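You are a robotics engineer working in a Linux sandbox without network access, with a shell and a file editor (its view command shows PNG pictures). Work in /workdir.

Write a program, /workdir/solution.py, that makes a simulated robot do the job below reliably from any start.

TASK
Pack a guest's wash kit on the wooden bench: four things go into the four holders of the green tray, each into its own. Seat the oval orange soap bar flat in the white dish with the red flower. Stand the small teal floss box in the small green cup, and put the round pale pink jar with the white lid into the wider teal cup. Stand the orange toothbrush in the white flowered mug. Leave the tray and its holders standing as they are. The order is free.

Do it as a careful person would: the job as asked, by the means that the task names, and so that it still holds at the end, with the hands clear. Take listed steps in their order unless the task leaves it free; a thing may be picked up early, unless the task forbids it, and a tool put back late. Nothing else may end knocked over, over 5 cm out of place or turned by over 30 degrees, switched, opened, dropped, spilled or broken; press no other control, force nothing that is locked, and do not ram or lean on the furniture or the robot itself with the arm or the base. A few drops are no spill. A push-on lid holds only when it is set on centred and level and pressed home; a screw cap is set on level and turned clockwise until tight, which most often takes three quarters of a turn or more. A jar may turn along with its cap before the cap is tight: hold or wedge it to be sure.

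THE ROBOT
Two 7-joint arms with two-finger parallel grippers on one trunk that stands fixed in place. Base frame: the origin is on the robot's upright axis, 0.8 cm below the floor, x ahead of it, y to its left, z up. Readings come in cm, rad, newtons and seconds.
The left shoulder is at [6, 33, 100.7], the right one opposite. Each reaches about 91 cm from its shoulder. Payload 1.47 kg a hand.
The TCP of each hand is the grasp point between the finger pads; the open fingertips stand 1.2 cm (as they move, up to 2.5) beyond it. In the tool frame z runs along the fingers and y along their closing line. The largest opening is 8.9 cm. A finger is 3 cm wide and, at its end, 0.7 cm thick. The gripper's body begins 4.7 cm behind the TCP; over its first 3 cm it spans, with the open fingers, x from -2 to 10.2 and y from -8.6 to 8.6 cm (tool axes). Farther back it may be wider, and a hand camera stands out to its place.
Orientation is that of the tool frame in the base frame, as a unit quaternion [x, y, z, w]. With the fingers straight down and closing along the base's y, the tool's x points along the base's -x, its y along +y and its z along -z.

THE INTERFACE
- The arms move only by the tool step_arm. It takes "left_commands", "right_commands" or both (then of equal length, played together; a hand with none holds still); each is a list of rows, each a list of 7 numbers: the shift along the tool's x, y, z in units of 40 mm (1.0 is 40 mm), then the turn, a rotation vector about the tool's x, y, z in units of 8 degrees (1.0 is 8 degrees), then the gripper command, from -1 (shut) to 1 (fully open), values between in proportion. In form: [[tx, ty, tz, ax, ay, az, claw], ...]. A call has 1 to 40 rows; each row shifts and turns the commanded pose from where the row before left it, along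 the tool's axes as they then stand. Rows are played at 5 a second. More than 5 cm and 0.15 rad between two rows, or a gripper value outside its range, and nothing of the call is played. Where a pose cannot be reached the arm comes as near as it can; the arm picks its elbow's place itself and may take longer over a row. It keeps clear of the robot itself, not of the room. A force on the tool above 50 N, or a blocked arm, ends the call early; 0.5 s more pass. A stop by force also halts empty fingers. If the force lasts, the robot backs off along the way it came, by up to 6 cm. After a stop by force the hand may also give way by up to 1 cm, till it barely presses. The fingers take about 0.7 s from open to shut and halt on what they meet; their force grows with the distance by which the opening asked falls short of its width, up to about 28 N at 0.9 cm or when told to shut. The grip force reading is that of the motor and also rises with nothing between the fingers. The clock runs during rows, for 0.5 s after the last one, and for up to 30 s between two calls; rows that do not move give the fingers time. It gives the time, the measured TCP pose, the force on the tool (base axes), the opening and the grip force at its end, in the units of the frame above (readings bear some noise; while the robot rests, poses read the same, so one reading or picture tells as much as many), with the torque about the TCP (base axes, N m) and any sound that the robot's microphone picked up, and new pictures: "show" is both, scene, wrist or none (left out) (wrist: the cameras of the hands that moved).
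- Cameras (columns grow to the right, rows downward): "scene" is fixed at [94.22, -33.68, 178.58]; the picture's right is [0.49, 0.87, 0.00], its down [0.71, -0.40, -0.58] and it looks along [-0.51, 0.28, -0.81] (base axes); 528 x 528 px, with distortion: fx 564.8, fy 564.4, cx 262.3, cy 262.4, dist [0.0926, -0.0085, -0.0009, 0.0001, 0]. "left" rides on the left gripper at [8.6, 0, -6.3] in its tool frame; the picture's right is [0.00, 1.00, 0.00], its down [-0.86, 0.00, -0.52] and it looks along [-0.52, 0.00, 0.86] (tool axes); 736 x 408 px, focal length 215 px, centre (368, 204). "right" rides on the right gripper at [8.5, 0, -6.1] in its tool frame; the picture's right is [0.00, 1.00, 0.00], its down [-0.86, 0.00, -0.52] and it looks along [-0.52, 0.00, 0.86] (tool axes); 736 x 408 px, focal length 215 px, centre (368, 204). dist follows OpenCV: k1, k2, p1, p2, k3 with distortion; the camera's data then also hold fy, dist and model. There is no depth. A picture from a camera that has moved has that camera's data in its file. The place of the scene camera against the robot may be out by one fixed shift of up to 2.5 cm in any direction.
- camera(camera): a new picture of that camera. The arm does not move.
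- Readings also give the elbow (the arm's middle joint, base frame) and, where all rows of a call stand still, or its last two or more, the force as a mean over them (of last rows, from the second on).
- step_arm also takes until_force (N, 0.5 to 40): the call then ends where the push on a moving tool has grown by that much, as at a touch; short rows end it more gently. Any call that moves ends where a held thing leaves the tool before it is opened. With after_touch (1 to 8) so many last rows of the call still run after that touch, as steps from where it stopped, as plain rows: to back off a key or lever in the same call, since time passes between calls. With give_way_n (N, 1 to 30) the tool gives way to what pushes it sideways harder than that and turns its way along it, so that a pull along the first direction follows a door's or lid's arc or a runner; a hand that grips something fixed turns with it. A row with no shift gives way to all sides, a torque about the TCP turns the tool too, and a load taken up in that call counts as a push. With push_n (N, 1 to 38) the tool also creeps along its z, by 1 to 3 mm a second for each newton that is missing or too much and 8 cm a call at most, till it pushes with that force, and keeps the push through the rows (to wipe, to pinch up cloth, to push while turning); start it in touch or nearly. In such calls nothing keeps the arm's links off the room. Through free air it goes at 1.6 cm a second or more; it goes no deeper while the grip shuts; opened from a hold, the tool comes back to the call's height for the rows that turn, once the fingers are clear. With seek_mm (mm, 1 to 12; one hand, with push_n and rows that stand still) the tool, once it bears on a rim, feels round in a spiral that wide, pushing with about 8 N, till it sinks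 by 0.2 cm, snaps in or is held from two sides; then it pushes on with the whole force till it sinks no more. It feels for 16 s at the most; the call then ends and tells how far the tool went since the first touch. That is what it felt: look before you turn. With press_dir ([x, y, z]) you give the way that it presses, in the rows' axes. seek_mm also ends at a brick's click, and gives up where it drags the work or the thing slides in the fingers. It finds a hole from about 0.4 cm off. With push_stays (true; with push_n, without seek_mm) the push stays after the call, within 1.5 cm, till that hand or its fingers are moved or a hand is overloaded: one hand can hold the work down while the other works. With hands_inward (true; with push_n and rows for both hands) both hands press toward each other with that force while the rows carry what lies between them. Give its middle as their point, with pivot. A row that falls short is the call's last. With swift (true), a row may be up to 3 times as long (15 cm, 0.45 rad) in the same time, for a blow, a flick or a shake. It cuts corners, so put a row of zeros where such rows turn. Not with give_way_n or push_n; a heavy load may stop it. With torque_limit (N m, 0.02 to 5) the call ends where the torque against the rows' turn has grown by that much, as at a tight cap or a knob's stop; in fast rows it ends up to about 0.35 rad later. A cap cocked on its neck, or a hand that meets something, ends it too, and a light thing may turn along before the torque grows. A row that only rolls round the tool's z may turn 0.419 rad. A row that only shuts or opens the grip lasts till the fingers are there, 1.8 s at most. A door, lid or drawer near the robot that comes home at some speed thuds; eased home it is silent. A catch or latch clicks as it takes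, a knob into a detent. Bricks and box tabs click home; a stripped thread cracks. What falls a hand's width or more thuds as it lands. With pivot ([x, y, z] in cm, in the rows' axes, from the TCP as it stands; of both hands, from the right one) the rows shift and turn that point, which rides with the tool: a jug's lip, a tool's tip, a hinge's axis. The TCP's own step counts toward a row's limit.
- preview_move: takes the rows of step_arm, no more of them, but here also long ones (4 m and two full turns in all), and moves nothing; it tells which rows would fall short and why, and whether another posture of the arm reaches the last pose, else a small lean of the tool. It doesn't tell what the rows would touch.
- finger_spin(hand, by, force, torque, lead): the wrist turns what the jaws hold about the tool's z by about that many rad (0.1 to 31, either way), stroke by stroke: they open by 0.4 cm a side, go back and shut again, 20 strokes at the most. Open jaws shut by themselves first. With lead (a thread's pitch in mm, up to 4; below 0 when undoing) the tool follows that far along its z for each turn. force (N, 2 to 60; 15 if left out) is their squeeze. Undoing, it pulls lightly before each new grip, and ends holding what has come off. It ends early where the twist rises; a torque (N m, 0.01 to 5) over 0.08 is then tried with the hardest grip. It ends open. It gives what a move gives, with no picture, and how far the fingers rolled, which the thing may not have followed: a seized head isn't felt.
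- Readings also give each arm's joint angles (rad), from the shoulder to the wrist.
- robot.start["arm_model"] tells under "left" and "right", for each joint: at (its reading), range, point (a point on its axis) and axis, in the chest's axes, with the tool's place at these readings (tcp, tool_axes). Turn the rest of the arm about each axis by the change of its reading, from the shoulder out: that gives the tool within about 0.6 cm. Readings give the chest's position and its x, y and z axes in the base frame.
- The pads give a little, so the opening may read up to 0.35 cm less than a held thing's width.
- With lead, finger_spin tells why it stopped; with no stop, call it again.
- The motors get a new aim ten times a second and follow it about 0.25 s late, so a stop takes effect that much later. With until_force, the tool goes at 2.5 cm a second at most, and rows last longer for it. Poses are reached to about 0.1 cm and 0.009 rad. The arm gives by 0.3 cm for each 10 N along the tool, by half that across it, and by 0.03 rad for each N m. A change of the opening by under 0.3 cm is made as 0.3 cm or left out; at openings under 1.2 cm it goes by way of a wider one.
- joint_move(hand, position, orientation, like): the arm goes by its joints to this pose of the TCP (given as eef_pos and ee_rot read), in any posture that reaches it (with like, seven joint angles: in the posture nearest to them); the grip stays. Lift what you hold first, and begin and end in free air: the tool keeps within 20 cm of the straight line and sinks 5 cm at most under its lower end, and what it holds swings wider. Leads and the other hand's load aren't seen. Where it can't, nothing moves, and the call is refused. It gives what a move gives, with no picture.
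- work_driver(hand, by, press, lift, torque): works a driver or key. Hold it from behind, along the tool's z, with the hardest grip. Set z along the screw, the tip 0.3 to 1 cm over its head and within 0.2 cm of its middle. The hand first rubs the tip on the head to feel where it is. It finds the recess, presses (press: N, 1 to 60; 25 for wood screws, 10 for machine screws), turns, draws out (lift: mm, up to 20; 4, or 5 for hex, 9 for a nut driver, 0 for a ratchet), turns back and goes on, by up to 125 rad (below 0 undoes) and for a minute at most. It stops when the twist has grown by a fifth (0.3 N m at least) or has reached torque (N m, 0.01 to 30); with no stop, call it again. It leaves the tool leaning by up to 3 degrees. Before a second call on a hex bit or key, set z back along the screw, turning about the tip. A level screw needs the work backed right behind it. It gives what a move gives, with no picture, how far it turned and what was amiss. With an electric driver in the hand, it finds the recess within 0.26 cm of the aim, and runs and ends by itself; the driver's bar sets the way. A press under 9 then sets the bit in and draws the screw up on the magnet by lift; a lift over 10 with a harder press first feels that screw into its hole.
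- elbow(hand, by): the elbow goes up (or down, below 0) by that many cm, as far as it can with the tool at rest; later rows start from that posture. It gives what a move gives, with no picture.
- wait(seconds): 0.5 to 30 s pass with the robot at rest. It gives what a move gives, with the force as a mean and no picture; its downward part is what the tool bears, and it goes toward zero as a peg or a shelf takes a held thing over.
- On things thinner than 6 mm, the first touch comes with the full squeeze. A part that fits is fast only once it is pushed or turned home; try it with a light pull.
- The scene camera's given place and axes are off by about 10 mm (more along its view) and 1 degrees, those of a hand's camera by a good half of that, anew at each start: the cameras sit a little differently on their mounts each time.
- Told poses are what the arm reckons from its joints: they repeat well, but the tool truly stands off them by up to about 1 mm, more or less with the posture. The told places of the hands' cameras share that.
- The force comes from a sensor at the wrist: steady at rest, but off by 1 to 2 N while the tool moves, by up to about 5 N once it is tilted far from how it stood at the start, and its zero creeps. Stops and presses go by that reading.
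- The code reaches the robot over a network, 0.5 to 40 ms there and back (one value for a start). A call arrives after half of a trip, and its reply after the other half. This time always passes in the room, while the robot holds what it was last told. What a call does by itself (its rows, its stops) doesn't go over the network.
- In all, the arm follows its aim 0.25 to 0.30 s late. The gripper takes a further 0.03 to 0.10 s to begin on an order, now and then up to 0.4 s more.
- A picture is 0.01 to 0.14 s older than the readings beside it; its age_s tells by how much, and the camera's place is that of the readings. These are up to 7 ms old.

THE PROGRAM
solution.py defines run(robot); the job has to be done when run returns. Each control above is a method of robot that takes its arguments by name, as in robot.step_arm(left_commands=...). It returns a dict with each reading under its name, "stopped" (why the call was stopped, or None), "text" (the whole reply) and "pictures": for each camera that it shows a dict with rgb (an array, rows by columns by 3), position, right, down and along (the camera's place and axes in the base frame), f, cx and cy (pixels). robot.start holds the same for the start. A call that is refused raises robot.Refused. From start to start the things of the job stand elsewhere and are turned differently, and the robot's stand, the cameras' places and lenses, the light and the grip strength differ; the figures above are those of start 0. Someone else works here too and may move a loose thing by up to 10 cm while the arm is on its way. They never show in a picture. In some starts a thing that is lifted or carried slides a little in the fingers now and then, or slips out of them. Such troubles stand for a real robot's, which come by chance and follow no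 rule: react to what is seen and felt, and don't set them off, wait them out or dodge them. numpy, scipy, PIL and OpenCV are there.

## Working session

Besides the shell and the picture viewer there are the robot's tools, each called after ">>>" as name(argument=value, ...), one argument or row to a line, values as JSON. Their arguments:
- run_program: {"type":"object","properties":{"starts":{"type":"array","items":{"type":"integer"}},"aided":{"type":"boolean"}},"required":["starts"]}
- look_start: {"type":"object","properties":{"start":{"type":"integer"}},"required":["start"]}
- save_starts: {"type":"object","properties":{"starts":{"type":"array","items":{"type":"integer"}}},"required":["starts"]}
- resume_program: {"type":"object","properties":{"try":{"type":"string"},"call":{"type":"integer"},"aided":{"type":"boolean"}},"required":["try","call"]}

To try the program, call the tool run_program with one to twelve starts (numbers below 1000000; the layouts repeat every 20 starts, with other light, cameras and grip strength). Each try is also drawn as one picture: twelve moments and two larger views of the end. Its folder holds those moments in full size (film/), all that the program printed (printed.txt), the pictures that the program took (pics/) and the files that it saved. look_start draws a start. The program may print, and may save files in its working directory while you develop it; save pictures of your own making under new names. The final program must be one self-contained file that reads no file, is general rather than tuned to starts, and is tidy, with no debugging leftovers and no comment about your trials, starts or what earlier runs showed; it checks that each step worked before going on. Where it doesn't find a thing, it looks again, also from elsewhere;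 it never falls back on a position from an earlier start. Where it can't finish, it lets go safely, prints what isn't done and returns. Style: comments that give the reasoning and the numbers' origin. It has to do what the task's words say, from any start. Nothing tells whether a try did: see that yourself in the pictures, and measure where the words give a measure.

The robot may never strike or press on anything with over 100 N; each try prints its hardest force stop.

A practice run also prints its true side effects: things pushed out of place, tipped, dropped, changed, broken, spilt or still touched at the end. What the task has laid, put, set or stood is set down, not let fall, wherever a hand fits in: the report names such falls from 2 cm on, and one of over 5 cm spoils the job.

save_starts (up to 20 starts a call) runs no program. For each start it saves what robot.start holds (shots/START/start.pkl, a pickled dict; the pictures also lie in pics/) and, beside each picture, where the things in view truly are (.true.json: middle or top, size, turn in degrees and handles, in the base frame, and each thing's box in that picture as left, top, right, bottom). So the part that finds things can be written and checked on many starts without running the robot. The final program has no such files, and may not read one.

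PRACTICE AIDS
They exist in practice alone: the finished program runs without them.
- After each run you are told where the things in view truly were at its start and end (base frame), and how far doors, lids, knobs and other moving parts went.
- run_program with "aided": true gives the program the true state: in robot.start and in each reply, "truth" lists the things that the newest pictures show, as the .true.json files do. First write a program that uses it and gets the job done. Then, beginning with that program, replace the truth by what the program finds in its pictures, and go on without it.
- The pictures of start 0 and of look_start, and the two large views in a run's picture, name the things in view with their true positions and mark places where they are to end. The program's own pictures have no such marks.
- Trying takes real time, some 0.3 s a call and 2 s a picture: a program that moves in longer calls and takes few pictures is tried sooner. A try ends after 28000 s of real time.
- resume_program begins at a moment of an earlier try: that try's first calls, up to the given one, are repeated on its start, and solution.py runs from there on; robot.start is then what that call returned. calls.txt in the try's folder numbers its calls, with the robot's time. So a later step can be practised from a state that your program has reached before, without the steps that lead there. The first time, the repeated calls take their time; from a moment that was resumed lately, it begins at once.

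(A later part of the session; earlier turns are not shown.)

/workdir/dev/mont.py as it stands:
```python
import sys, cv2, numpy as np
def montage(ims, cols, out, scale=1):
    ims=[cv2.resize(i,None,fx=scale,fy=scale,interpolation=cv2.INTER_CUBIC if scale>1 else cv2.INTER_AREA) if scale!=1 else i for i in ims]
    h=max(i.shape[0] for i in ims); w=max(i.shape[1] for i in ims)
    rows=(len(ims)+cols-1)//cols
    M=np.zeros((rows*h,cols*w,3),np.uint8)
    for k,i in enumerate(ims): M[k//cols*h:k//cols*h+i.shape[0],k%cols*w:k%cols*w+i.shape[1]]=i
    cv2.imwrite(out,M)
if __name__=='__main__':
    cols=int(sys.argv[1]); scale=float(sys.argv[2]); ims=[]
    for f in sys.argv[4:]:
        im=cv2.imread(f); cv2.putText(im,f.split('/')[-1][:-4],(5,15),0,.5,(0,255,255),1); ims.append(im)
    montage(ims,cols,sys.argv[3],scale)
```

>>> run_program(
  starts=[2,6,9,10,13,16],
  aided=true,
)

```text
start 2: the program ran to its end; ended at 60 s after 43 calls; force stops 0; side effects: none; picture: runs/006_start2/film.png
truly, at the start (base frame, cm): dental floss box middle [58.9, -33.2, 88.1], turned -158.0 degrees; dosing cup top [64.1, -1.7, 86.6], turned -88.0 degrees; honey soap bar middle [65.0, 42.7, 87.2], turned 94.0 degrees; flower dish top [64.8, 10.8, 86.7], turned 2.0 degrees; lip balm jar middle [62.8, 28.8, 87.6], turned -88.0 degrees; mixing cup middle [74.7, 12.1, 89.7], turned -88.0 degrees; toothbrush middle [74.2, -31.6, 86.5], turned -115.0 degrees; rose mug top [74.1, -1.4, 86.7], turned -88.0 degrees; dosing cup middle [64.1, -1.7, 89.2], turned -88.0 degrees; lip balm jar lid middle [62.8, 28.8, 89.1], turned -88.0 degrees
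truly, at the end (base frame, cm): dental floss box middle [58.9, -33.2, 88.1], turned -158.0 degrees; dosing cup top [64.1, -1.7, 86.6], turned -88.0 degrees; honey soap bar middle [65.0, 42.7, 87.2], turned 94.0 degrees; flower dish top [64.8, 10.8, 86.7], turned 2.0 degrees; lip balm jar middle [62.8, 28.8, 87.6], turned -88.0 degrees; mixing cup middle [74.7, 12.1, 89.7], turned -88.0 degrees; toothbrush middle [74.2, -31.6, 86.5], turned -115.0 degrees; toothbrush middle [62.6, 54.0, 86.3], turned -88.0 degrees; lip balm jar lid middle [62.8, 28.8, 89.1], turned -88.0 degrees
truly, parts that move: battery tester switch turns from -7 (shut) to 7 (open) degrees: -7 at the start, -7 to -7 on the way, -7 at the end; left bench top drawer slides from 0 (shut) to 343 (open) mm: 0 at the start, 0 to 0 on the way, 0 at the end

start 6: the program ran to its end; ended at 59 s after 43 calls; force stops 0; side effects: none; picture: runs/006_start6/film.png
truly, at the start (base frame, cm): dental floss box middle [52.5, -39.7, 87.5], turned 177.0 degrees; dosing cup top [56.3, -6.1, 86.0], turned -94.0 degrees; honey soap bar middle [84.7, 13.3, 86.6], turned -113.0 degrees; flower dish top [58.1, 6.3, 86.1], turned -4.0 degrees; lip balm jar middle [57.9, 24.4, 87.0], turned -94.0 degrees; mixing cup middle [68.2, 6.6, 89.1], turned -94.0 degrees; toothbrush middle [69.2, -22.8, 85.9], turned 12.0 degrees; rose mug top [66.3, -6.8, 86.1], turned -94.0 degrees; lip balm jar lid middle [57.9, 24.4, 88.5], turned -94.0 degrees; flowered soap dish middle [58.1, 6.3, 86.7], turned -4.0 degrees; dosing cup middle [56.3, -6.1, 88.6], turned -94.0 degrees; peg tray middle [62.3, 1.0, 88.1], turned -94.0 degrees
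truly, at the end (base frame, cm): dental floss box middle [52.5, -39.7, 87.5], turned 177.0 degrees; dosing cup top [56.3, -6.1, 86.0], turned -94.0 degrees; honey soap bar middle [84.7, 13.3, 86.6], turned -113.0 degrees; flower dish top [58.1, 6.3, 86.1], turned -4.0 degrees; lip balm jar middle [57.9, 24.4, 87.0], turned -94.0 degrees; mixing cup middle [68.2, 6.6, 89.1], turned -94.0 degrees; toothbrush middle [69.2, -22.8, 85.9], turned 12.0 degrees; rose mug top [66.3, -6.8, 86.1], turned -94.0 degrees; toothbrush middle [60.1, 49.5, 85.7], turned -94.0 degrees; lip balm jar lid middle [57.9, 24.4, 88.5], turned -94.0 degrees
truly, parts that move: left bench top drawer slides from 0 (shut) to 343 (open) mm: 0 at the start, 0 to 0 on the way, 0 at the end; battery tester switch turns from -7 (shut) to 7 (open) degrees: -7 at the start, -7 to -7 on the way, -7 at the end; battery tester bay spring contact slides from 0 (shut) to 3 (open) mm: -0 at the start, -0 to -0 on the way, -0 at the end; right bench top drawer slides from 0 (shut) to 343 (open) mm: 0 at the start, 0 to 0 on the way, 0 at the end

start 9: the program ran to its end; ended at 57 s after 43 calls; force stops 0; side effects: none; picture: runs/006_start9/film.png
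truly, at the start (base frame, cm): dental floss box middle [53.1, -20.8, 87.8], turned -68.0 degrees; dosing cup top [49.3, -2.9, 86.3], turned -88.0 degrees; honey soap bar middle [62.8, 52.4, 86.9], turned 155.0 degrees; flower dish top [49.9, 9.7, 86.4], turned 2.0 degrees; lip balm jar middle [47.7, 27.6, 87.2], turned -88.0 degrees; mixing cup middle [59.8, 11.0, 89.3], turned -88.0 degrees; toothbrush middle [50.4, -38.8, 86.2], turned 92.0 degrees; rose mug top [59.3, -2.5, 86.4], turned -88.0 degrees; dosing cup middle [49.3, -2.9, 88.8], turned -88.0 degrees; lip balm jar lid middle [47.7, 27.6, 88.7], turned -88.0 degrees; flowered tooth mug middle [59.3, -2.5, 91.0], turned -88.0 degrees; flowered soap dish middle [49.9, 9.7, 87.0], turned 2.0 degrees; peg tray middle [54.5, 4.8, 88.4], turned -88.0 degrees
truly, at the end (base frame, cm): dental floss box middle [53.1, -20.8, 87.8], turned -68.0 degrees; dosing cup top [49.3, -2.9, 86.3], turned -88.0 degrees; honey soap bar middle [62.8, 52.4, 86.9], turned 155.0 degrees; flower dish top [49.9, 9.7, 86.4], turned 2.0 degrees; lip balm jar middle [47.7, 27.6, 87.2], turned -88.0 degrees; mixing cup middle [59.8, 11.0, 89.3], turned -88.0 degrees; toothbrush middle [50.4, -38.8, 86.2], turned 92.0 degrees; rose mug top [59.3, -2.5, 86.4], turned -88.0 degrees; toothbrush middle [47.3, 52.8, 86.0], turned -88.0 degrees; lip balm jar lid middle [47.7, 27.6, 88.7], turned -88.0 degrees
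truly, parts that move: battery tester bay spring contact slides from 0 (shut) to 3 (open) mm: -0 at the start, -0 to -0 on the way, -0 at the end; battery tester switch turns from -7 (shut) to 7 (open) degrees: -7 at the start, -7 to -7 on the way, -7 at the end

start 10: the program ran to its end; ended at 57 s after 43 calls; force stops 0; side effects: none; picture: runs/006_start10/film.png
truly, at the start (base frame, cm): dental floss box middle [29.3, -34.6, 87.8], turned 43.0 degrees; dosing cup top [31.7, -5.5, 86.3], turned -91.0 degrees; honey soap bar middle [39.4, 44.8, 86.9], turned 16.0 degrees; flower dish top [33.0, 6.9, 86.4], turned -1.0 degrees; lip balm jar middle [32.0, 25.0, 87.3], turned -91.0 degrees; mixing cup middle [43.1, 7.7, 89.4], turned -91.0 degrees; toothbrush middle [43.5, -49.7, 86.2], turned 3.0 degrees; rose mug top [41.7, -5.8, 86.4], turned -91.0 degrees; flowered tooth mug middle [41.7, -5.8, 91.1], turned -91.0 degrees; flowered soap dish middle [33.0, 6.9, 87.0], turned -1.0 degrees; peg tray middle [37.4, 1.8, 88.4], turned -91.0 degrees; lip balm jar lid middle [32.0, 25.0, 88.8], turned -91.0 degrees; dosing cup middle [31.7, -5.5, 88.9], turned -91.0 degrees; measuring jug middle [58.9, -3.4, 91.5], turned -81.0 degrees; rinsing beaker middle [60.0, -17.7, 90.4], turned -91.0 degrees; battery middle [64.6, 10.7, 88.0], turned -91.0 degrees
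truly, at the end (base frame, cm): dental floss box middle [29.3, -34.6, 87.8], turned 43.0 degrees; dosing cup top [31.7, -5.5, 86.3], turned -91.0 degrees; honey soap bar middle [39.4, 44.8, 86.9], turned 16.0 degrees; flower dish top [33.0, 6.9, 86.4], turned -1.0 degrees; lip balm jar middle [32.0, 25.0, 87.3], turned -91.0 degrees; mixing cup middle [43.1, 7.7, 89.4], turned -91.0 degrees; toothbrush middle [43.5, -49.7, 86.2], turned 3.0 degrees; rose mug top [41.7, -5.8, 86.4], turned -91.0 degrees; toothbrush middle [33.1, 50.1, 86.0], turned -91.0 degrees; lip balm jar lid middle [32.0, 25.0, 88.8], turned -91.0 degrees; open tin of wood wax middle [54.7, 57.9, 86.5], turned -91.0 degrees; comb middle [58.6, 43.3, 85.6], turned -96.0 degrees; powder brush middle [62.3, -48.3, 86.8], turned -86.0 degrees; blush brush middle [62.4, -40.2, 86.8], turned -86.0 degrees; wax spatula middle [58.6, -32.2, 85.6], turned -95.0 degrees; toothbrush middle [67.4, 42.4, 86.2], turned -88.0 degrees
truly, parts that move: battery tester switch turns from -7 (shut) to 7 (open) degrees: -7 at the start, -7 to -7 on the way, -7 at the end; battery tester bay spring contact slides from 0 (shut) to 3 (open) mm: -0 at the start, -0 to -0 on the way, -0 at the end; wax warmer dial turns from 0 (shut) to 180 (open) degrees: 0 at the start, 0 to 0 on the way, 0 at the end

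start 13: the program ran to its end; ended at 55 s after 43 calls; force stops 0; side effects: none; picture: runs/006_start13/film.png
truly, at the start (base frame, cm): dental floss box middle [63.1, -14.7, 88.0], turned 77.0 degrees; dosing cup top [49.6, 0.0, 86.5], turned -83.0 degrees; honey soap bar middle [68.4, 37.3, 87.1], turned 4.0 degrees; flower dish top [49.1, 12.5, 86.6], turned 7.0 degrees; lip balm jar middle [45.5, 30.2, 87.5], turned -83.0 degrees; mixing cup middle [58.9, 14.6, 89.5], turned -83.0 degrees; toothbrush middle [49.0, -16.6, 86.4], turned -81.0 degrees; rose mug top [59.5, 1.1, 86.6], turned -83.0 degrees; lip balm jar lid middle [45.5, 30.2, 89.0], turned -83.0 degrees; flowered soap dish middle [49.1, 12.5, 87.2], turned 7.0 degrees; peg tray middle [54.2, 8.0, 88.6], turned -83.0 degrees; dosing cup middle [49.6, 0.0, 89.0], turned -83.0 degrees; flowered tooth mug middle [59.5, 1.1, 91.3], turned -83.0 degrees
truly, at the end (base frame, cm): dental floss box middle [63.1, -14.7, 88.0], turned 77.0 degrees; dosing cup top [49.6, 0.0, 86.5], turned -83.0 degrees; honey soap bar middle [68.4, 37.3, 87.1], turned 4.0 degrees; flower dish top [49.1, 12.5, 86.6], turned 7.0 degrees; lip balm jar middle [45.5, 30.2, 87.5], turned -83.0 degrees; mixing cup middle [58.9, 14.6, 89.5], turned -83.0 degrees; toothbrush middle [49.0, -16.6, 86.4], turned -81.0 degrees; rose mug top [59.5, 1.1, 86.6], turned -83.0 degrees; toothbrush middle [43.1, 55.3, 86.2], turned -83.0 degrees; lip balm jar lid middle [45.5, 30.2, 89.0], turned -83.0 degrees; open tin of wood wax middle [63.5, 66.0, 86.7], turned -83.0 degrees; flowered soap dish middle [49.1, 12.5, 87.2], turned 7.0 degrees; comb middle [69.4, 52.1, 85.8], turned -88.0 degrees
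truly, parts that move: battery tester bay spring contact slides from 0 (shut) to 3 (open) mm: -0 at the start, -0 to -0 on the way, -0 at the end; battery tester switch turns from -7 (shut) to 7 (open) degrees: -7 at the start, -7 to -7 on the way, -7 at the end

start 16: the program ran to its end; ended at 55 s after 43 calls; force stops 0; side effects: none; picture: runs/006_start16/film.png
truly, at the start (base frame, cm): dental floss box middle [53.0, -14.7, 89.1], turned 126.0 degrees; dosing cup top [51.7, -5.5, 87.6], turned -89.0 degrees; honey soap bar middle [54.3, 40.6, 88.2], turned 2.0 degrees; flower dish top [52.6, 7.0, 87.7], turned 1.0 degrees; lip balm jar middle [50.8, 24.9, 88.5], turned -89.0 degrees; mixing cup middle [62.5, 8.1, 90.6], turned -89.0 degrees; toothbrush middle [60.1, -38.2, 87.5], turned 129.0 degrees; rose mug top [61.7, -5.4, 87.7], turned -89.0 degrees; lip balm jar lid middle [50.8, 24.9, 90.0], turned -89.0 degrees; flowered soap dish middle [52.6, 7.0, 88.2], turned 1.0 degrees; dosing cup middle [51.7, -5.5, 90.1], turned -89.0 degrees; peg tray middle [57.1, 2.0, 89.7], turned -89.0 degrees; flowered tooth mug middle [61.7, -5.4, 92.3], turned -89.0 degrees
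truly, at the end (base frame, cm): dental floss box middle [53.0, -14.7, 89.1], turned 126.0 degrees; dosing cup top [51.7, -5.5, 87.6], turned -89.0 degrees; honey soap bar middle [54.3, 40.6, 88.2], turned 2.0 degrees; flower dish top [52.6, 7.0, 87.7], turned 1.0 degrees; lip balm jar middle [50.8, 24.9, 88.5], turned -89.0 degrees; mixing cup middle [62.5, 8.1, 90.6], turned -89.0 degrees; toothbrush middle [60.1, -38.2, 87.5], turned 129.0 degrees; rose mug top [61.7, -5.4, 87.7], turned -89.0 degrees; toothbrush middle [51.1, 50.1, 87.2], turned -89.0 degrees; lip balm jar lid middle [50.8, 24.9, 90.0], turned -89.0 degrees
truly, parts that move: battery tester bay spring contact slides from 0 (shut) to 3 (open) mm: -0 at the start, -0 to -0 on the way, -0 at the end; battery tester switch turns from -7 (shut) to 7 (open) degrees: -7 at the start, -7 to -7 on the way, -7 at the end
```

```bash
cd /workdir; grep -h -E "off|stopped" runs/006*/out.txt | cut -c1-150 | awk '{print}' | sort | uniq | awk 'NR%6==0' | head -12; cat > dev/lg.py <<'EOF'
import pickle,glob,sys,numpy as np,cv2
sys.path.insert(0,'/workdir/dev')
from mont import montage
np.set_printoptions(precision=2,suppress=True,linewidth=170)
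def load(run,st): return pickle.load(open(f'/workdir/runs/{int(run):03d}_start{st}/log.pkl','rb'))[:2]
def pics(run,st):
    s,L=load(run,st); out=[]; last=s
    for i,(n,k,r) in enumerate(L):
        if 'time_s' in r: last=r
        for c,p in (r.get('pictures') or {}).items(): out.append((i+1,c,p,last,r))
    return out
def truth(run,st):
    s,L=load(run,st); T={}
    for r in [s]+[x[2] for x in L]:
        for t in r.get('truth') or []:
            if 'centre' in t and 'size' in t and not (t['name']=='toothbrush' and (t['size'][0]<10 or t['centre'][1]>25)): T[t['name']]=t
    return T
def bgr(p): return np.array(p['rgb'])[:,:,::-1].copy()
EOF
python3 -c "
import sys; sys.path.insert(0,'dev')
from lg import *
ims=[]
for st in (2,6,9,10,13,16):
    P=pics(6,st)
    ims+=[bgr(P[i][2]) for i in (3,7,11,16)]
montage(ims,4,'view/a.png',0.54)
"
```

```text
  off [ 0.07  0.03 -0.17] [-0.899, -0.171, 0.887, 2.079, 0.126, 0.913, 0.035]
  off [ 0.15  0.01 -0.08] [-0.152, -0.915, -0.209, 2.69, -0.115, 1.101, -0.197]
  off [-0.04 -0.09  0.31] [0.288, 0.618, 0.251, 0.899, -0.408, 1.663, 1.681]
  off [-0.17  0.11 -0.14] [1.492, -0.044, -1.171, 1.773, -0.309, 1.433, 1.792]
```

View /workdir/view/a.png

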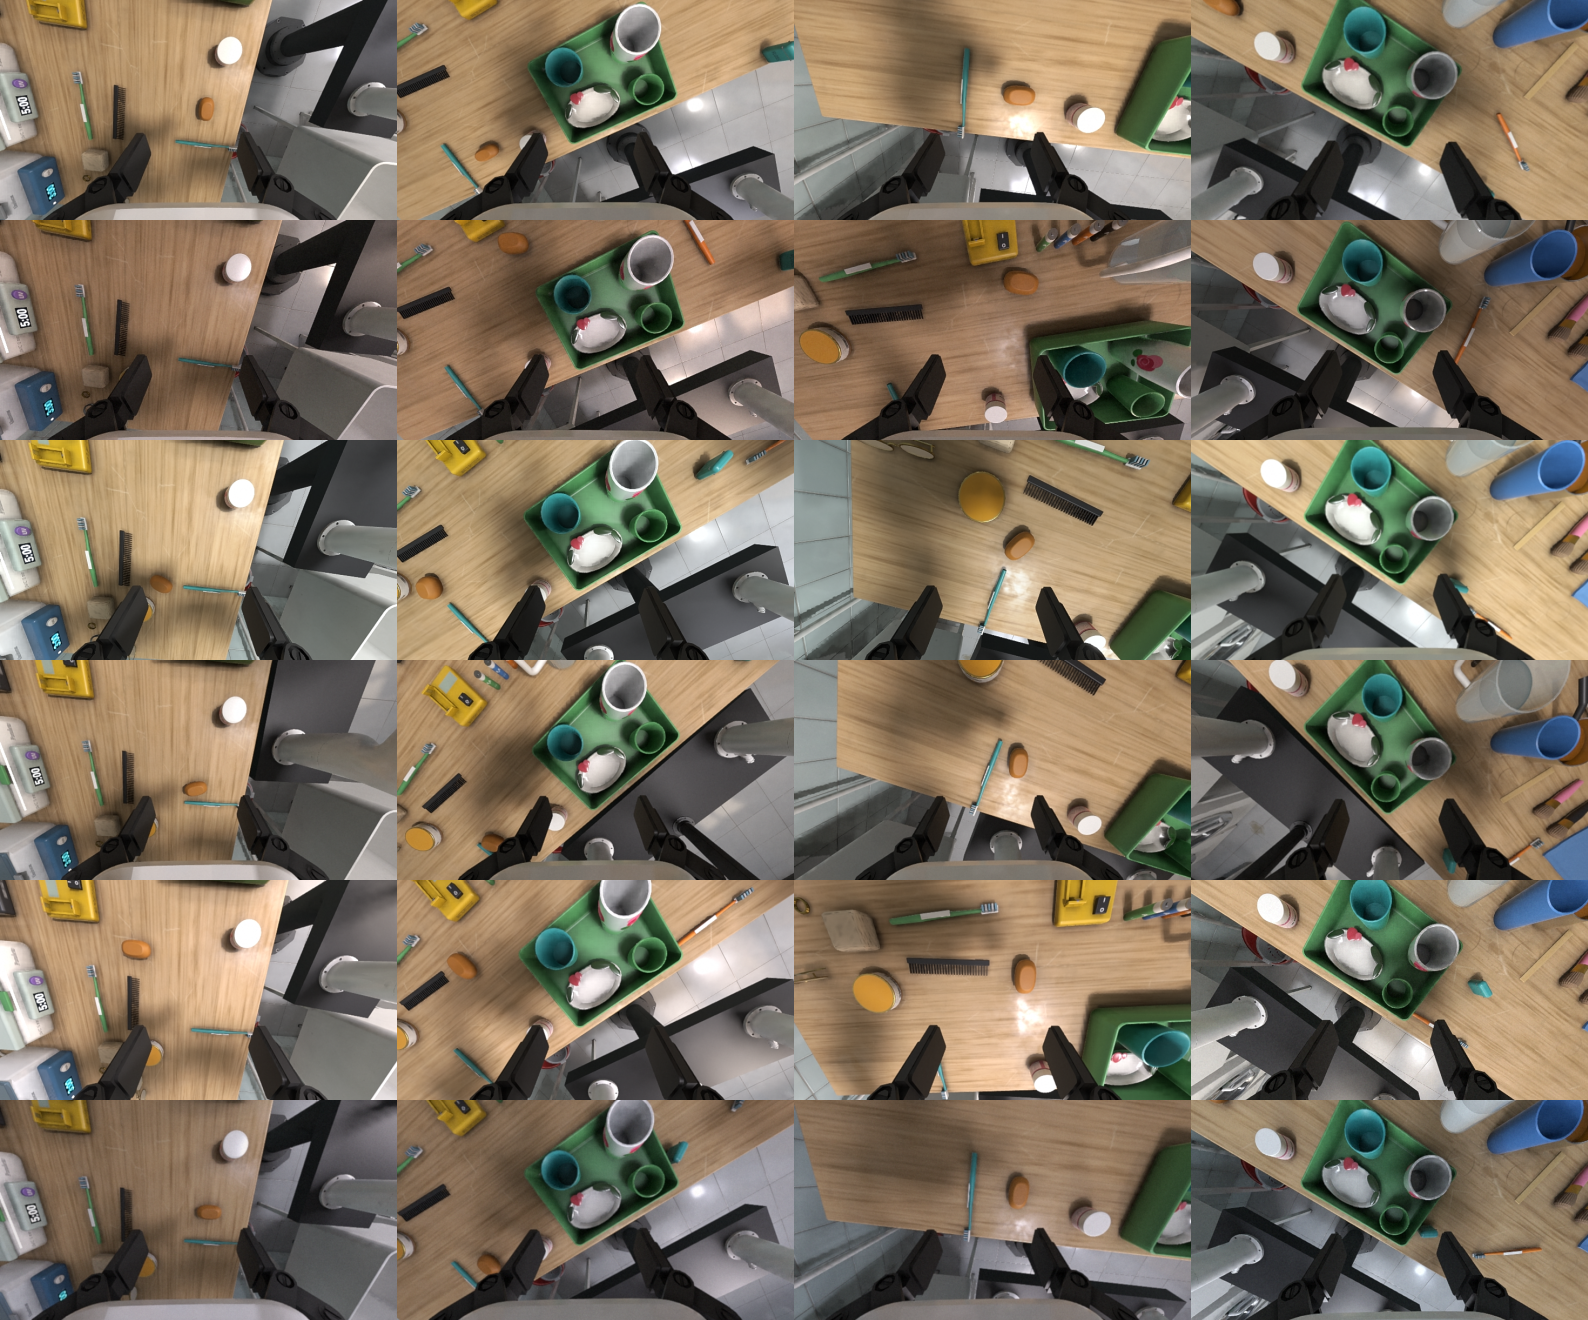

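```bash
cd /workdir; mkdir -p src; cat > src/a_head.py <<'EOF'
"""Pack a wash kit: soap, floss box, jar and toothbrush go into their holders.

Outline
  1. Both hand cameras survey the bench. The wood grain calibrates their mounts
     and gives the bench's height.
  2. The tray, the holders and the four things are measured by fitting their
     known outlines to several pictures at once.
  3. For each thing a grip is chosen that the arm reaches, and that keeps the
     hand clear, both where the thing lies and at its holder.
  4. The thing is looked at again before the grip, in the hand and in the
     holder. If it has moved, slid or fallen, the step is planned anew.

Lengths are in cm, angles in degrees unless they are joint angles or rotation
vectors, and poses are 4 x 4 matrices in the base frame.
"""
import itertools

import cv2
import numpy as np
from scipy import ndimage
from scipy.optimize import least_squares
from scipy.spatial import cKDTree
from scipy.spatial.transform import Rotation

UP = np.array([0.0, 0.0, 1.0])


class Setback(Exception):
    """A step did not work out; the caller looks again and plans anew."""


# ---------------------------------------------------------------- geometry

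def pose(position=(0, 0, 0), axes=np.eye(3)):
    result = np.eye(4)
    result[:3, :3], result[:3, 3] = axes, position
    return result


def turn(axis, degrees):
    return pose(axes=Rotation.from_euler(axis, degrees, degrees=True).as_matrix())


def twist(six):
    """The pose made of a shift and a rotation vector."""
    return pose(six[:3], cv2.Rodrigues(np.array(six[3:], float))[0])


def inverse(frame):
    return pose(-frame[:3, :3].T @ frame[:3, 3], frame[:3, :3].T)


def apply(frame, points):
    return np.asarray(points, float) @ frame[:3, :3].T + frame[:3, 3]


def raised(frame, height):
    return pose(UP * height) @ frame


def unit(vectors):
    return vectors / np.maximum(np.linalg.norm(vectors, axis=-1, keepdims=True), 1e-9)


def heading(vector):
    return np.degrees(np.arctan2(vector[1], vector[0]))


def angle_between(a, b):
    return np.degrees(np.arccos(np.clip(unit(a) @ unit(b), -1, 1)))


def wrapped(degrees):
    return (degrees + 180) % 360 - 180


def distance(a, b):
    return np.linalg.norm(a[:3, 3] - b[:3, 3])


def pointing_down(yaw, tilt=0.0):
    """Tool axes with the camera's side toward yaw, the fingers leant that way by tilt."""
    return turn("z", yaw) @ turn("x", 180) @ turn("y", tilt)


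def ring(a, b, z, power=2.0, count=48):
    """Points round a level ellipse; a power over 2 makes it squarer."""
    t = np.linspace(0, 2 * np.pi, count, endpoint=False)
    radius = (np.abs(np.cos(t)) ** power + np.abs(np.sin(t)) ** power) ** (-1 / power)
    return np.column_stack([a * radius * np.cos(t), b * radius * np.sin(t), np.full(count, z)])


def lattice(*axes):
    return np.stack(np.meshgrid(*axes, indexing="ij"), -1).astype(float)


def corners(*spans):
    return lattice(*spans).reshape(-1, 3)
EOF
cat > dev/vis0.py <<'EOF'
import sys; sys.path.insert(0,'/workdir/dev')
from lg import *
exec(open('/workdir/src/a_head.py').read())
def sample(image, pixels, outside=0):
    flat = pixels.reshape(-1, 2).astype(np.float32)
    n=len(flat)
    grid = np.resize(flat, (-(-n // 1000), 1000, 2))
    v = cv2.remap(image, grid, None, cv2.INTER_LINEAR, borderValue=(outside,)*4)
    return v.reshape(-1, *image.shape[2:])[:n].reshape(pixels.shape[:-1] + image.shape[2:])
class View:
    def __init__(s,p,mount):
        s.rgb=np.asarray(p['rgb']); s.told=pose(p['position'],Rotation.from_matrix(np.column_stack([p['right'],p['down'],p['along']])).as_matrix())
        s.f=p['f']; s.c=np.array([p['cx'],p['cy']])-0.5; s.mount=mount
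        s.log=np.log(cv2.GaussianBlur(s.rgb.astype(np.float32),(0,0),0.7)+4)
        s.a=s.log[...,0]-s.log[...,1]; s.b=s.log[...,1]-s.log[...,2]
        s.wood=(s.a>.06)&(s.a<.5)&(s.b>.1)&(s.b<.6)&(s.rgb[...,0]>45)
        s.wood=cv2.erode(cv2.medianBlur(s.wood.astype(np.uint8),5),np.ones((5,5)))
    @property
    def frame(s): return s.told@twist(s.mount)
    def project(s,P):
        q=apply(inverse(s.frame),P); return s.c+s.f*q[...,:2]/np.maximum(q[...,2:],0.1)
    def on_level(s,uv,z):
        F=s.frame; d=np.concatenate([(uv-s.c)/s.f,np.ones(uv.shape[:-1]+(1,))],-1)@F[:3,:3].T
        return F[:3,3]+d*(z-F[2,3])/d[...,2:]
def calibrate(views,centre,level,verbose=False):
    mount=views[0].mount
    for cell,half,reach,noise in ((0.2,22,20,0.4),(0.125,24,8,0.1),(0.125,24,4,0.05)):
        grid=lattice(centre[0]+np.arange(-25,35,cell),centre[1]+np.arange(-45,45,cell),[level])[:,:,0]
        maps=[]
        for v in views:
            uv=v.project(grid)
            ok=(sample(v.wood,uv)>0)&(np.linalg.norm(grid-v.frame[:3,3],axis=-1)<50)
            g=sample(v.log[...,1],uv); w=ok.astype(np.float32)
            g=(g-cv2.GaussianBlur(g*w,(0,0),4)/(cv2.GaussianBlur(w,(0,0),4)+1e-6))*w
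            maps.append((cv2.GaussianBlur(np.clip(g,-.08,.08),(0,0),1),cv2.blur(w,(2*half+1,)*2)>0.8))
        M=[]; m=half+reach
        for (i,(A,oa)),(j,(B,ob)) in itertools.combinations(enumerate(maps),2):
            f=[]
            for r,c in m+half*np.argwhere((oa&ob)[m:-m:half,m:-m:half]):
                S=cv2.matchTemplate(B[r-m:r+m+1,c-m:c+m+1],A[r-half:r+half+1,c-half:c+half+1],cv2.TM_CCOEFF_NORMED)
                y,x=np.unravel_index(S.argmax(),S.shape)
                if S[y,x]<0.55 or not(0<y<2*reach and 0<x<2*reach): continue
                n=S[y-1:y+2,x-1:x+2]; g=np.array([n[2,1]-n[0,1],n[1,2]-n[1,0]])/2; xy=(n[0,0]+n[2,2]-n[0,2]-n[2,0])/4
                H=-np.array([[n[2,1]+n[0,1]-2*n[1,1],xy],[xy,n[1,2]+n[1,0]-2*n[1,1]]])
                if np.linalg.eigvalsh(H)[0]<0.002: continue
                d=np.array([y,x])-reach+np.linalg.solve(H,g)
                f.append((grid[r,c],grid[r,c]+[*(d*cell),0],np.linalg.cholesky(H/np.trace(H))))
            if f:
                a,b,W=map(np.array,zip(*f)); M.append((views[i],views[j],views[i].project(a),views[j].project(b),W))
        def res(x):
            mount[:]=x[:6]
            return np.concatenate([np.einsum('ni,nij->nj',(v.on_level(a,x[6])-w.on_level(b,x[6]))[:,:2],W).ravel()/noise for v,w,a,b,W in M]+[x[:3]/0.7,x[3:6]/0.012])
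        o=least_squares(res,[*mount,level],loss='soft_l1' if reach>10 else 'cauchy',x_scale=[1,1,1,.03,.03,.03,1]); mount[:]=o.x[:6]; level=o.x[6]
        if verbose: print('   n',len(o.fun)//2,'med',round(np.median(np.abs(o.fun))*noise,3),mount[:3],np.degrees(mount[3:]),round(level,2))
    return level,o
if __name__=='__main__':
    import time
    out={}
    for st in (2,6,9,10,13,16):
        P=pics(6,st); T=truth(6,st); z0=T['lip balm jar']['foot_top_z'][0]; tray=np.array(T['lip balm jar']['centre'])+[5.5,-23,0]
        for side,sg in (('left',1),('right',-1)):
          for n in (6,10):
            m=np.zeros(6); V=[View(p[2],m) for p in P if p[1]==side][:n]
            t=time.time(); z,o=calibrate(V,tray+[0,sg*25,0],z0+2)
            print(st,side,n,'n',len(o.fun)//2,'med',round(np.median(np.abs(o.fun))*.05,3),m[:3],np.degrees(m[3:]),'dz',round(z-z0,2),round(time.time()-t,1))
          out[st,side]=(m.copy(),z)
    pickle.dump(out,open('/workdir/dev/cal6.pkl','wb'))
EOF
python3 dev/vis0.py
```

```text
2 left 6 n 864 med 0.01 [ 0.55  0.36 -0.66] [ 0.05 -0.26  0.57] dz 0.01 1.3
2 left 10 n 2497 med 0.01 [ 0.53  0.37 -0.66] [ 0.07 -0.24  0.57] dz 0.01 3.0
2 right 6 n 976 med 0.01 [-0.1  -0.22  0.64] [-0.05 -0.45 -0.37] dz 0.01 1.3
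2 right 10 n 3088 med 0.01 [-0.1  -0.19  0.65] [-0.   -0.44 -0.38] dz 0.0 3.8
6 left 6 n 1020 med 0.017 [ 0.21  0.15 -0.5 ] [-0.02  0.25 -0.58] dz -0.05 1.4
6 left 10 n 2583 med 0.025 [ 0.15  0.06 -0.53] [-0.15  0.31 -0.47] dz 0.01 3.3
6 right 6 n 1002 med 0.034 [0.17 0.66 0.04] [ 0.47  0.32 -0.12] dz -0.06 1.4
6 right 10 n 3066 med 0.029 [0.14 0.62 0.03] [ 0.41  0.37 -0.11] dz -0.04 3.6
9 left 6 n 1283 med 0.009 [ 0.15 -0.66  0.33] [-0.1   0.24 -0.64] dz -0.07 1.5
9 left 10 n 3393 med 0.01 [ 0.16 -0.66  0.34] [-0.1   0.22 -0.63] dz -0.06 3.8
9 right 6 n 1212 med 0.016 [ 0.06  0.05 -0.46] [-0.15 -0.14  0.2 ] dz -0.05 1.5
9 right 10 n 3554 med 0.013 [ 0.06  0.05 -0.48] [-0.16 -0.14  0.21] dz -0.06 3.8
10 left 6 n 1025 med 0.032 [ 0.11 -0.14 -1.58] [ 0.01  0.68 -0.04] dz -0.06 1.3
10 left 10 n 3246 med 0.023 [ 0.04 -0.07 -1.63] [0.04 0.73 0.21] dz 0.15 3.6
10 right 6 n 1007 med 0.019 [-0.31 -0.39 -0.22] [-0.22 -0.43  0.26] dz 0.06 1.3
10 right 10 n 3539 med 0.016 [-0.39 -0.33 -0.19] [-0.15 -0.29  0.28] dz 0.08 3.9
13 left 6 n 1190 med 0.009 [-0.03 -0.43  0.71] [ 0.03 -0.78 -0.09] dz 0.05 1.5
13 left 10 n 3162 med 0.012 [-0.04 -0.42  0.7 ] [ 0.04 -0.77 -0.09] dz 0.03 3.7
13 right 6 n 1175 med 0.013 [ 0.56 -0.18  0.11] [ 0.63 -0.18  0.31] dz 0.02 1.4
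13 right 10 n 3499 med 0.015 [ 0.59 -0.24  0.02] [ 0.53 -0.22  0.27] dz 0.0 3.8
16 left 6 n 1057 med 0.02 [ 0.54  0.79 -0.3 ] [0.07 0.38 0.6 ] dz -0.1 1.4
16 left 10 n 2736 med 0.024 [ 0.54  0.77 -0.37] [0.03 0.32 0.78] dz -0.05 3.3
16 right 6 n 1191 med 0.012 [-0.11  0.36 -0.01] [ 0.16 -0.19  1.08] dz -0.16 1.4
16 right 10 n 3713 med 0.016 [-0.1   0.36 -0.02] [ 0.15 -0.19  1.02] dz -0.15 4.1
```

```bash
cd /workdir; cat > dev/col.py <<'EOF'
from vis0 import *
cal=pickle.load(open('/workdir/dev/cal6.pkl','rb'))
panels=[]
for st in (2,6,9,10,13,16):
    P=pics(6,st); T=truth(6,st)
    for side in ('left','right'):
        m,z=cal[st,side]; V=[View(p[2],m) for p in P if p[1]==side]
        J=np.array(T['lip balm jar']['centre']); yaw=T['lip balm jar']['yaw']+90; tray=pose([J[0],J[1],z])@turn('z',yaw)@pose([6.0,-23,0])
        def F(n): t=T[n]; return pose([*t['centre'][:2],z])@turn('z',t['yaw'])
        g=lambda a,b,h,n=7: corners(np.linspace(*a,n),np.linspace(*b,n),[h])
        pts={'wood':apply(tray,g((-5,15),(28,42) if side=='left' else (-50,-18),0,25)),'soap':apply(F('honey soap bar'),g((-2,2),(-1.3,1.3),1.5)),'floss':apply(F('dental floss box'),corners(np.linspace(-1.5,1.5,5),[-.3,.3],np.linspace(.7,4,5))),
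          'lid':apply(F('lip balm jar'),g((-1.5,1.5),(-1.5,1.5),4.1)),'jarside':apply(F('lip balm jar'),g((-1.5,1.5),(-1.5,1.5),.3)),'brush':apply(F('toothbrush'),np.vstack([g((-8.5,-5),(-.15,.15),.6,5),g((2,5.5),(-.05,.05),.6,5)])),
          'tray':apply(tray,ring(9.5,12.5,4,12)),'teal':apply(F('mixing cup'),ring(2.4,2.4,7.4)),'green':apply(F('dosing cup'),ring(2,2,6.4))}
        cols={'wood':(90,90,90),'soap':(0,140,255),'floss':(255,255,0),'lid':(255,255,255),'jarside':(255,120,255),'brush':(0,0,255),'tray':(0,160,0),'teal':(255,80,0),'green':(120,255,120)}
        im=np.zeros((400,520,3),np.uint8); ws=[]
        for v in V:
            ab=np.dstack([v.a,v.b])
            for k in pts:
                uv=v.project(pts[k]); ok=(uv[:,0]>5)&(uv[:,0]<730)&(uv[:,1]>3)&(uv[:,1]<232)
                if ok.sum()<5: continue
                s=sample(ab,uv[ok])
                if k=='wood': ws.append([*np.median(s,0),np.median(sample(v.rgb[...,1],uv[ok]))])
                for a,b in s: cv2.circle(im,(int(320+a*170),int(270-b*170)),0,cols[k],-1)
        ws=np.array(ws); print(st,side,ws.min(0),ws.max(0))
        for a in np.arange(-1.5,1.1,.5): cv2.line(im,(int(320+a*170),266),(int(320+a*170),274),(0,255,255)); cv2.line(im,(316,int(270+a*170)),(324,int(270+a*170)),(0,255,255))
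        cv2.putText(im,f'{st} {side}',(5,20),0,.6,(255,255,255)); panels.append(im)
montage(panels,3,'/workdir/view/a.png')
EOF
cd dev; python3 col.py
```

```text
2 left [ 0.19  0.29 92.5 ] [  0.21   0.31 166.  ]
2 right [  0.17   0.28 117.5 ] [  0.19   0.3  146.  ]
6 left [ 0.24  0.23 90.  ] [  0.27   0.29 126.  ]
6 right [ 0.2   0.23 82.  ] [  0.23   0.27 116.5 ]
9 left [  0.15   0.24 116.  ] [  0.17   0.3  185.  ]
9 right [  0.14   0.25 138.  ] [  0.15   0.29 181.  ]
10 left [ 0.18  0.23 76.  ] [  0.22   0.31 160.  ]
10 right [ 0.18  0.25 71.  ] [  0.21   0.29 161.  ]
13 left [  0.19   0.22 103.  ] [  0.23   0.28 182.  ]
13 right [  0.17   0.24 131.  ] [  0.18   0.27 164.  ]
16 left [ 0.18  0.19 78.  ] [  0.22   0.25 128.  ]
16 right [  0.13   0.2  112.5 ] [  0.16   0.23 135.  ]
```

View /workdir/view/a.png

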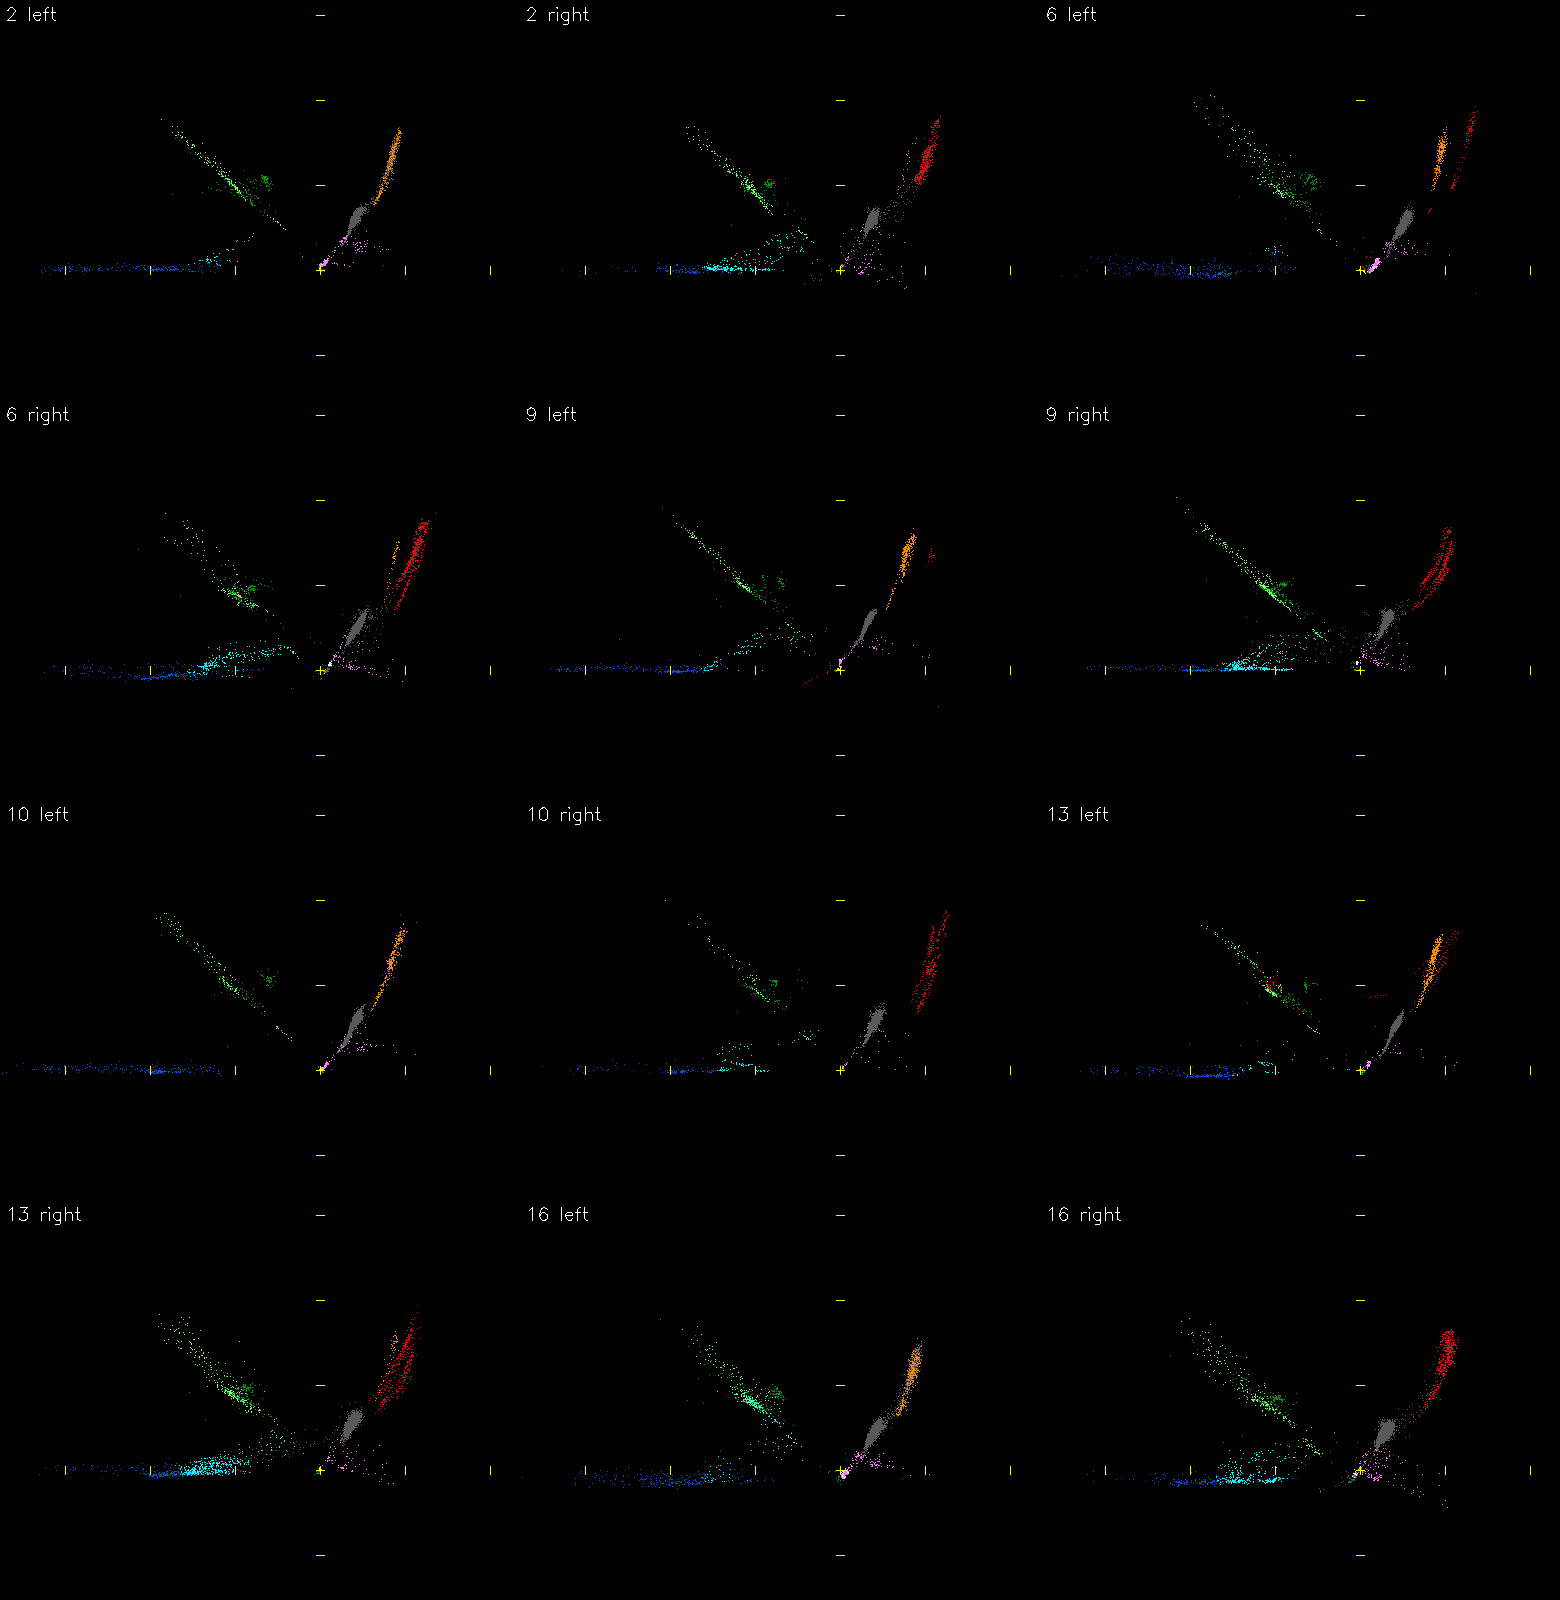

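```bash
cd /workdir; cat > dev/rim.py <<'EOF'
from vis0 import *
cal=pickle.load(open('/workdir/dev/cal6.pkl','rb'))
panels=[]; acc={}
for st in (2,9,10,13,16):
    P=pics(6,st); T=truth(6,st)
    for side in ('left','right'):
        m,z=cal[st,side]; V=[View(p[2],m) for p in P if p[1]==side]
        def F(n): t=T[n]; return pose([*t['centre'][:2],z])@turn('z',t['yaw'])
        for n,h,s in (('mixing cup',7.44,4.5),('dosing cup',6.44,4.5),('flowered tooth mug',10.94,4.5),('flowered soap dish',2.6,9),('peg tray',6,15),('lip balm jar',4.1,4.5),('honey soap bar',1.6,4.5),('toothbrush',0.7,10)):
            if n not in T: continue
            v=min([v for v in V if 30<v.project(F(n)[:3,3])[1]<200] or V,key=lambda v:np.linalg.norm(v.frame[:2,3]-F(n)[:2,3]))
            if np.linalg.norm(v.frame[:2,3]-F(n)[:2,3])>12: continue
            g=lattice(np.linspace(-s,s,391),np.linspace(-s,s,391),[h])[:,:,0]
            acc.setdefault((n,s),[]).append(sample(v.rgb,v.project(apply(F(n),g)))[...,::-1].astype(np.float32))
for (n,s),l in acc.items():
    im=np.mean(l,0); 
    if s==4.5 and 'soap' not in n:
        r=np.arange(2.3,4.0,.1); t=np.linspace(0,6.28,90); print(n,[f'{x:.1f}:{int(sample(im[...,1],195+x/s*195*np.c_[np.cos(t),np.sin(t)]).mean())}' for x in r])
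    im=np.clip(im*1.3,0,255).astype(np.uint8)
    for k in range(-int(s),int(s)+1):
        c=int(round(195+k/s*195)); cv2.line(im,(c,192),(c,198),(0,255,255)); cv2.line(im,(192,c),(198,c),(0,255,255))
    panels.append(im)
panels+=[np.clip(x*1.5,0,255).astype(np.uint8) for x in acc['dosing cup',4.5][:8:2]]
montage(panels,4,'/workdir/view/a.png')
EOF
cd dev; python3 rim.py
```

```text
mixing cup ['2.3:74', '2.4:76', '2.5:77', '2.6:79', '2.7:81', '2.8:83', '2.9:86', '3.0:88', '3.1:93', '3.2:101', '3.3:116', '3.4:130', '3.5:127', '3.6:107', '3.7:91', '3.8:87', '3.9:86']
dosing cup ['2.3:65', '2.4:68', '2.5:71', '2.6:77', '2.7:85', '2.8:98', '2.9:115', '3.0:128', '3.1:129', '3.2:103', '3.3:69', '3.4:55', '3.5:51', '3.6:50', '3.7:50', '3.8:51', '3.9:52']
flowered tooth mug ['2.3:86', '2.4:88', '2.5:90', '2.6:92', '2.7:95', '2.8:97', '2.9:101', '3.0:107', '3.1:128', '3.2:159', '3.3:168', '3.4:162', '3.5:133', '3.6:101', '3.7:91', '3.8:87', '3.9:85']
lip balm jar ['2.3:228', '2.4:226', '2.5:211', '2.6:174', '2.7:141', '2.8:128', '2.9:126', '3.0:127', '3.1:127', '3.2:128', '3.3:129', '3.4:131', '3.5:132', '3.6:135', '3.7:137', '3.8:138', '3.9:140']
```

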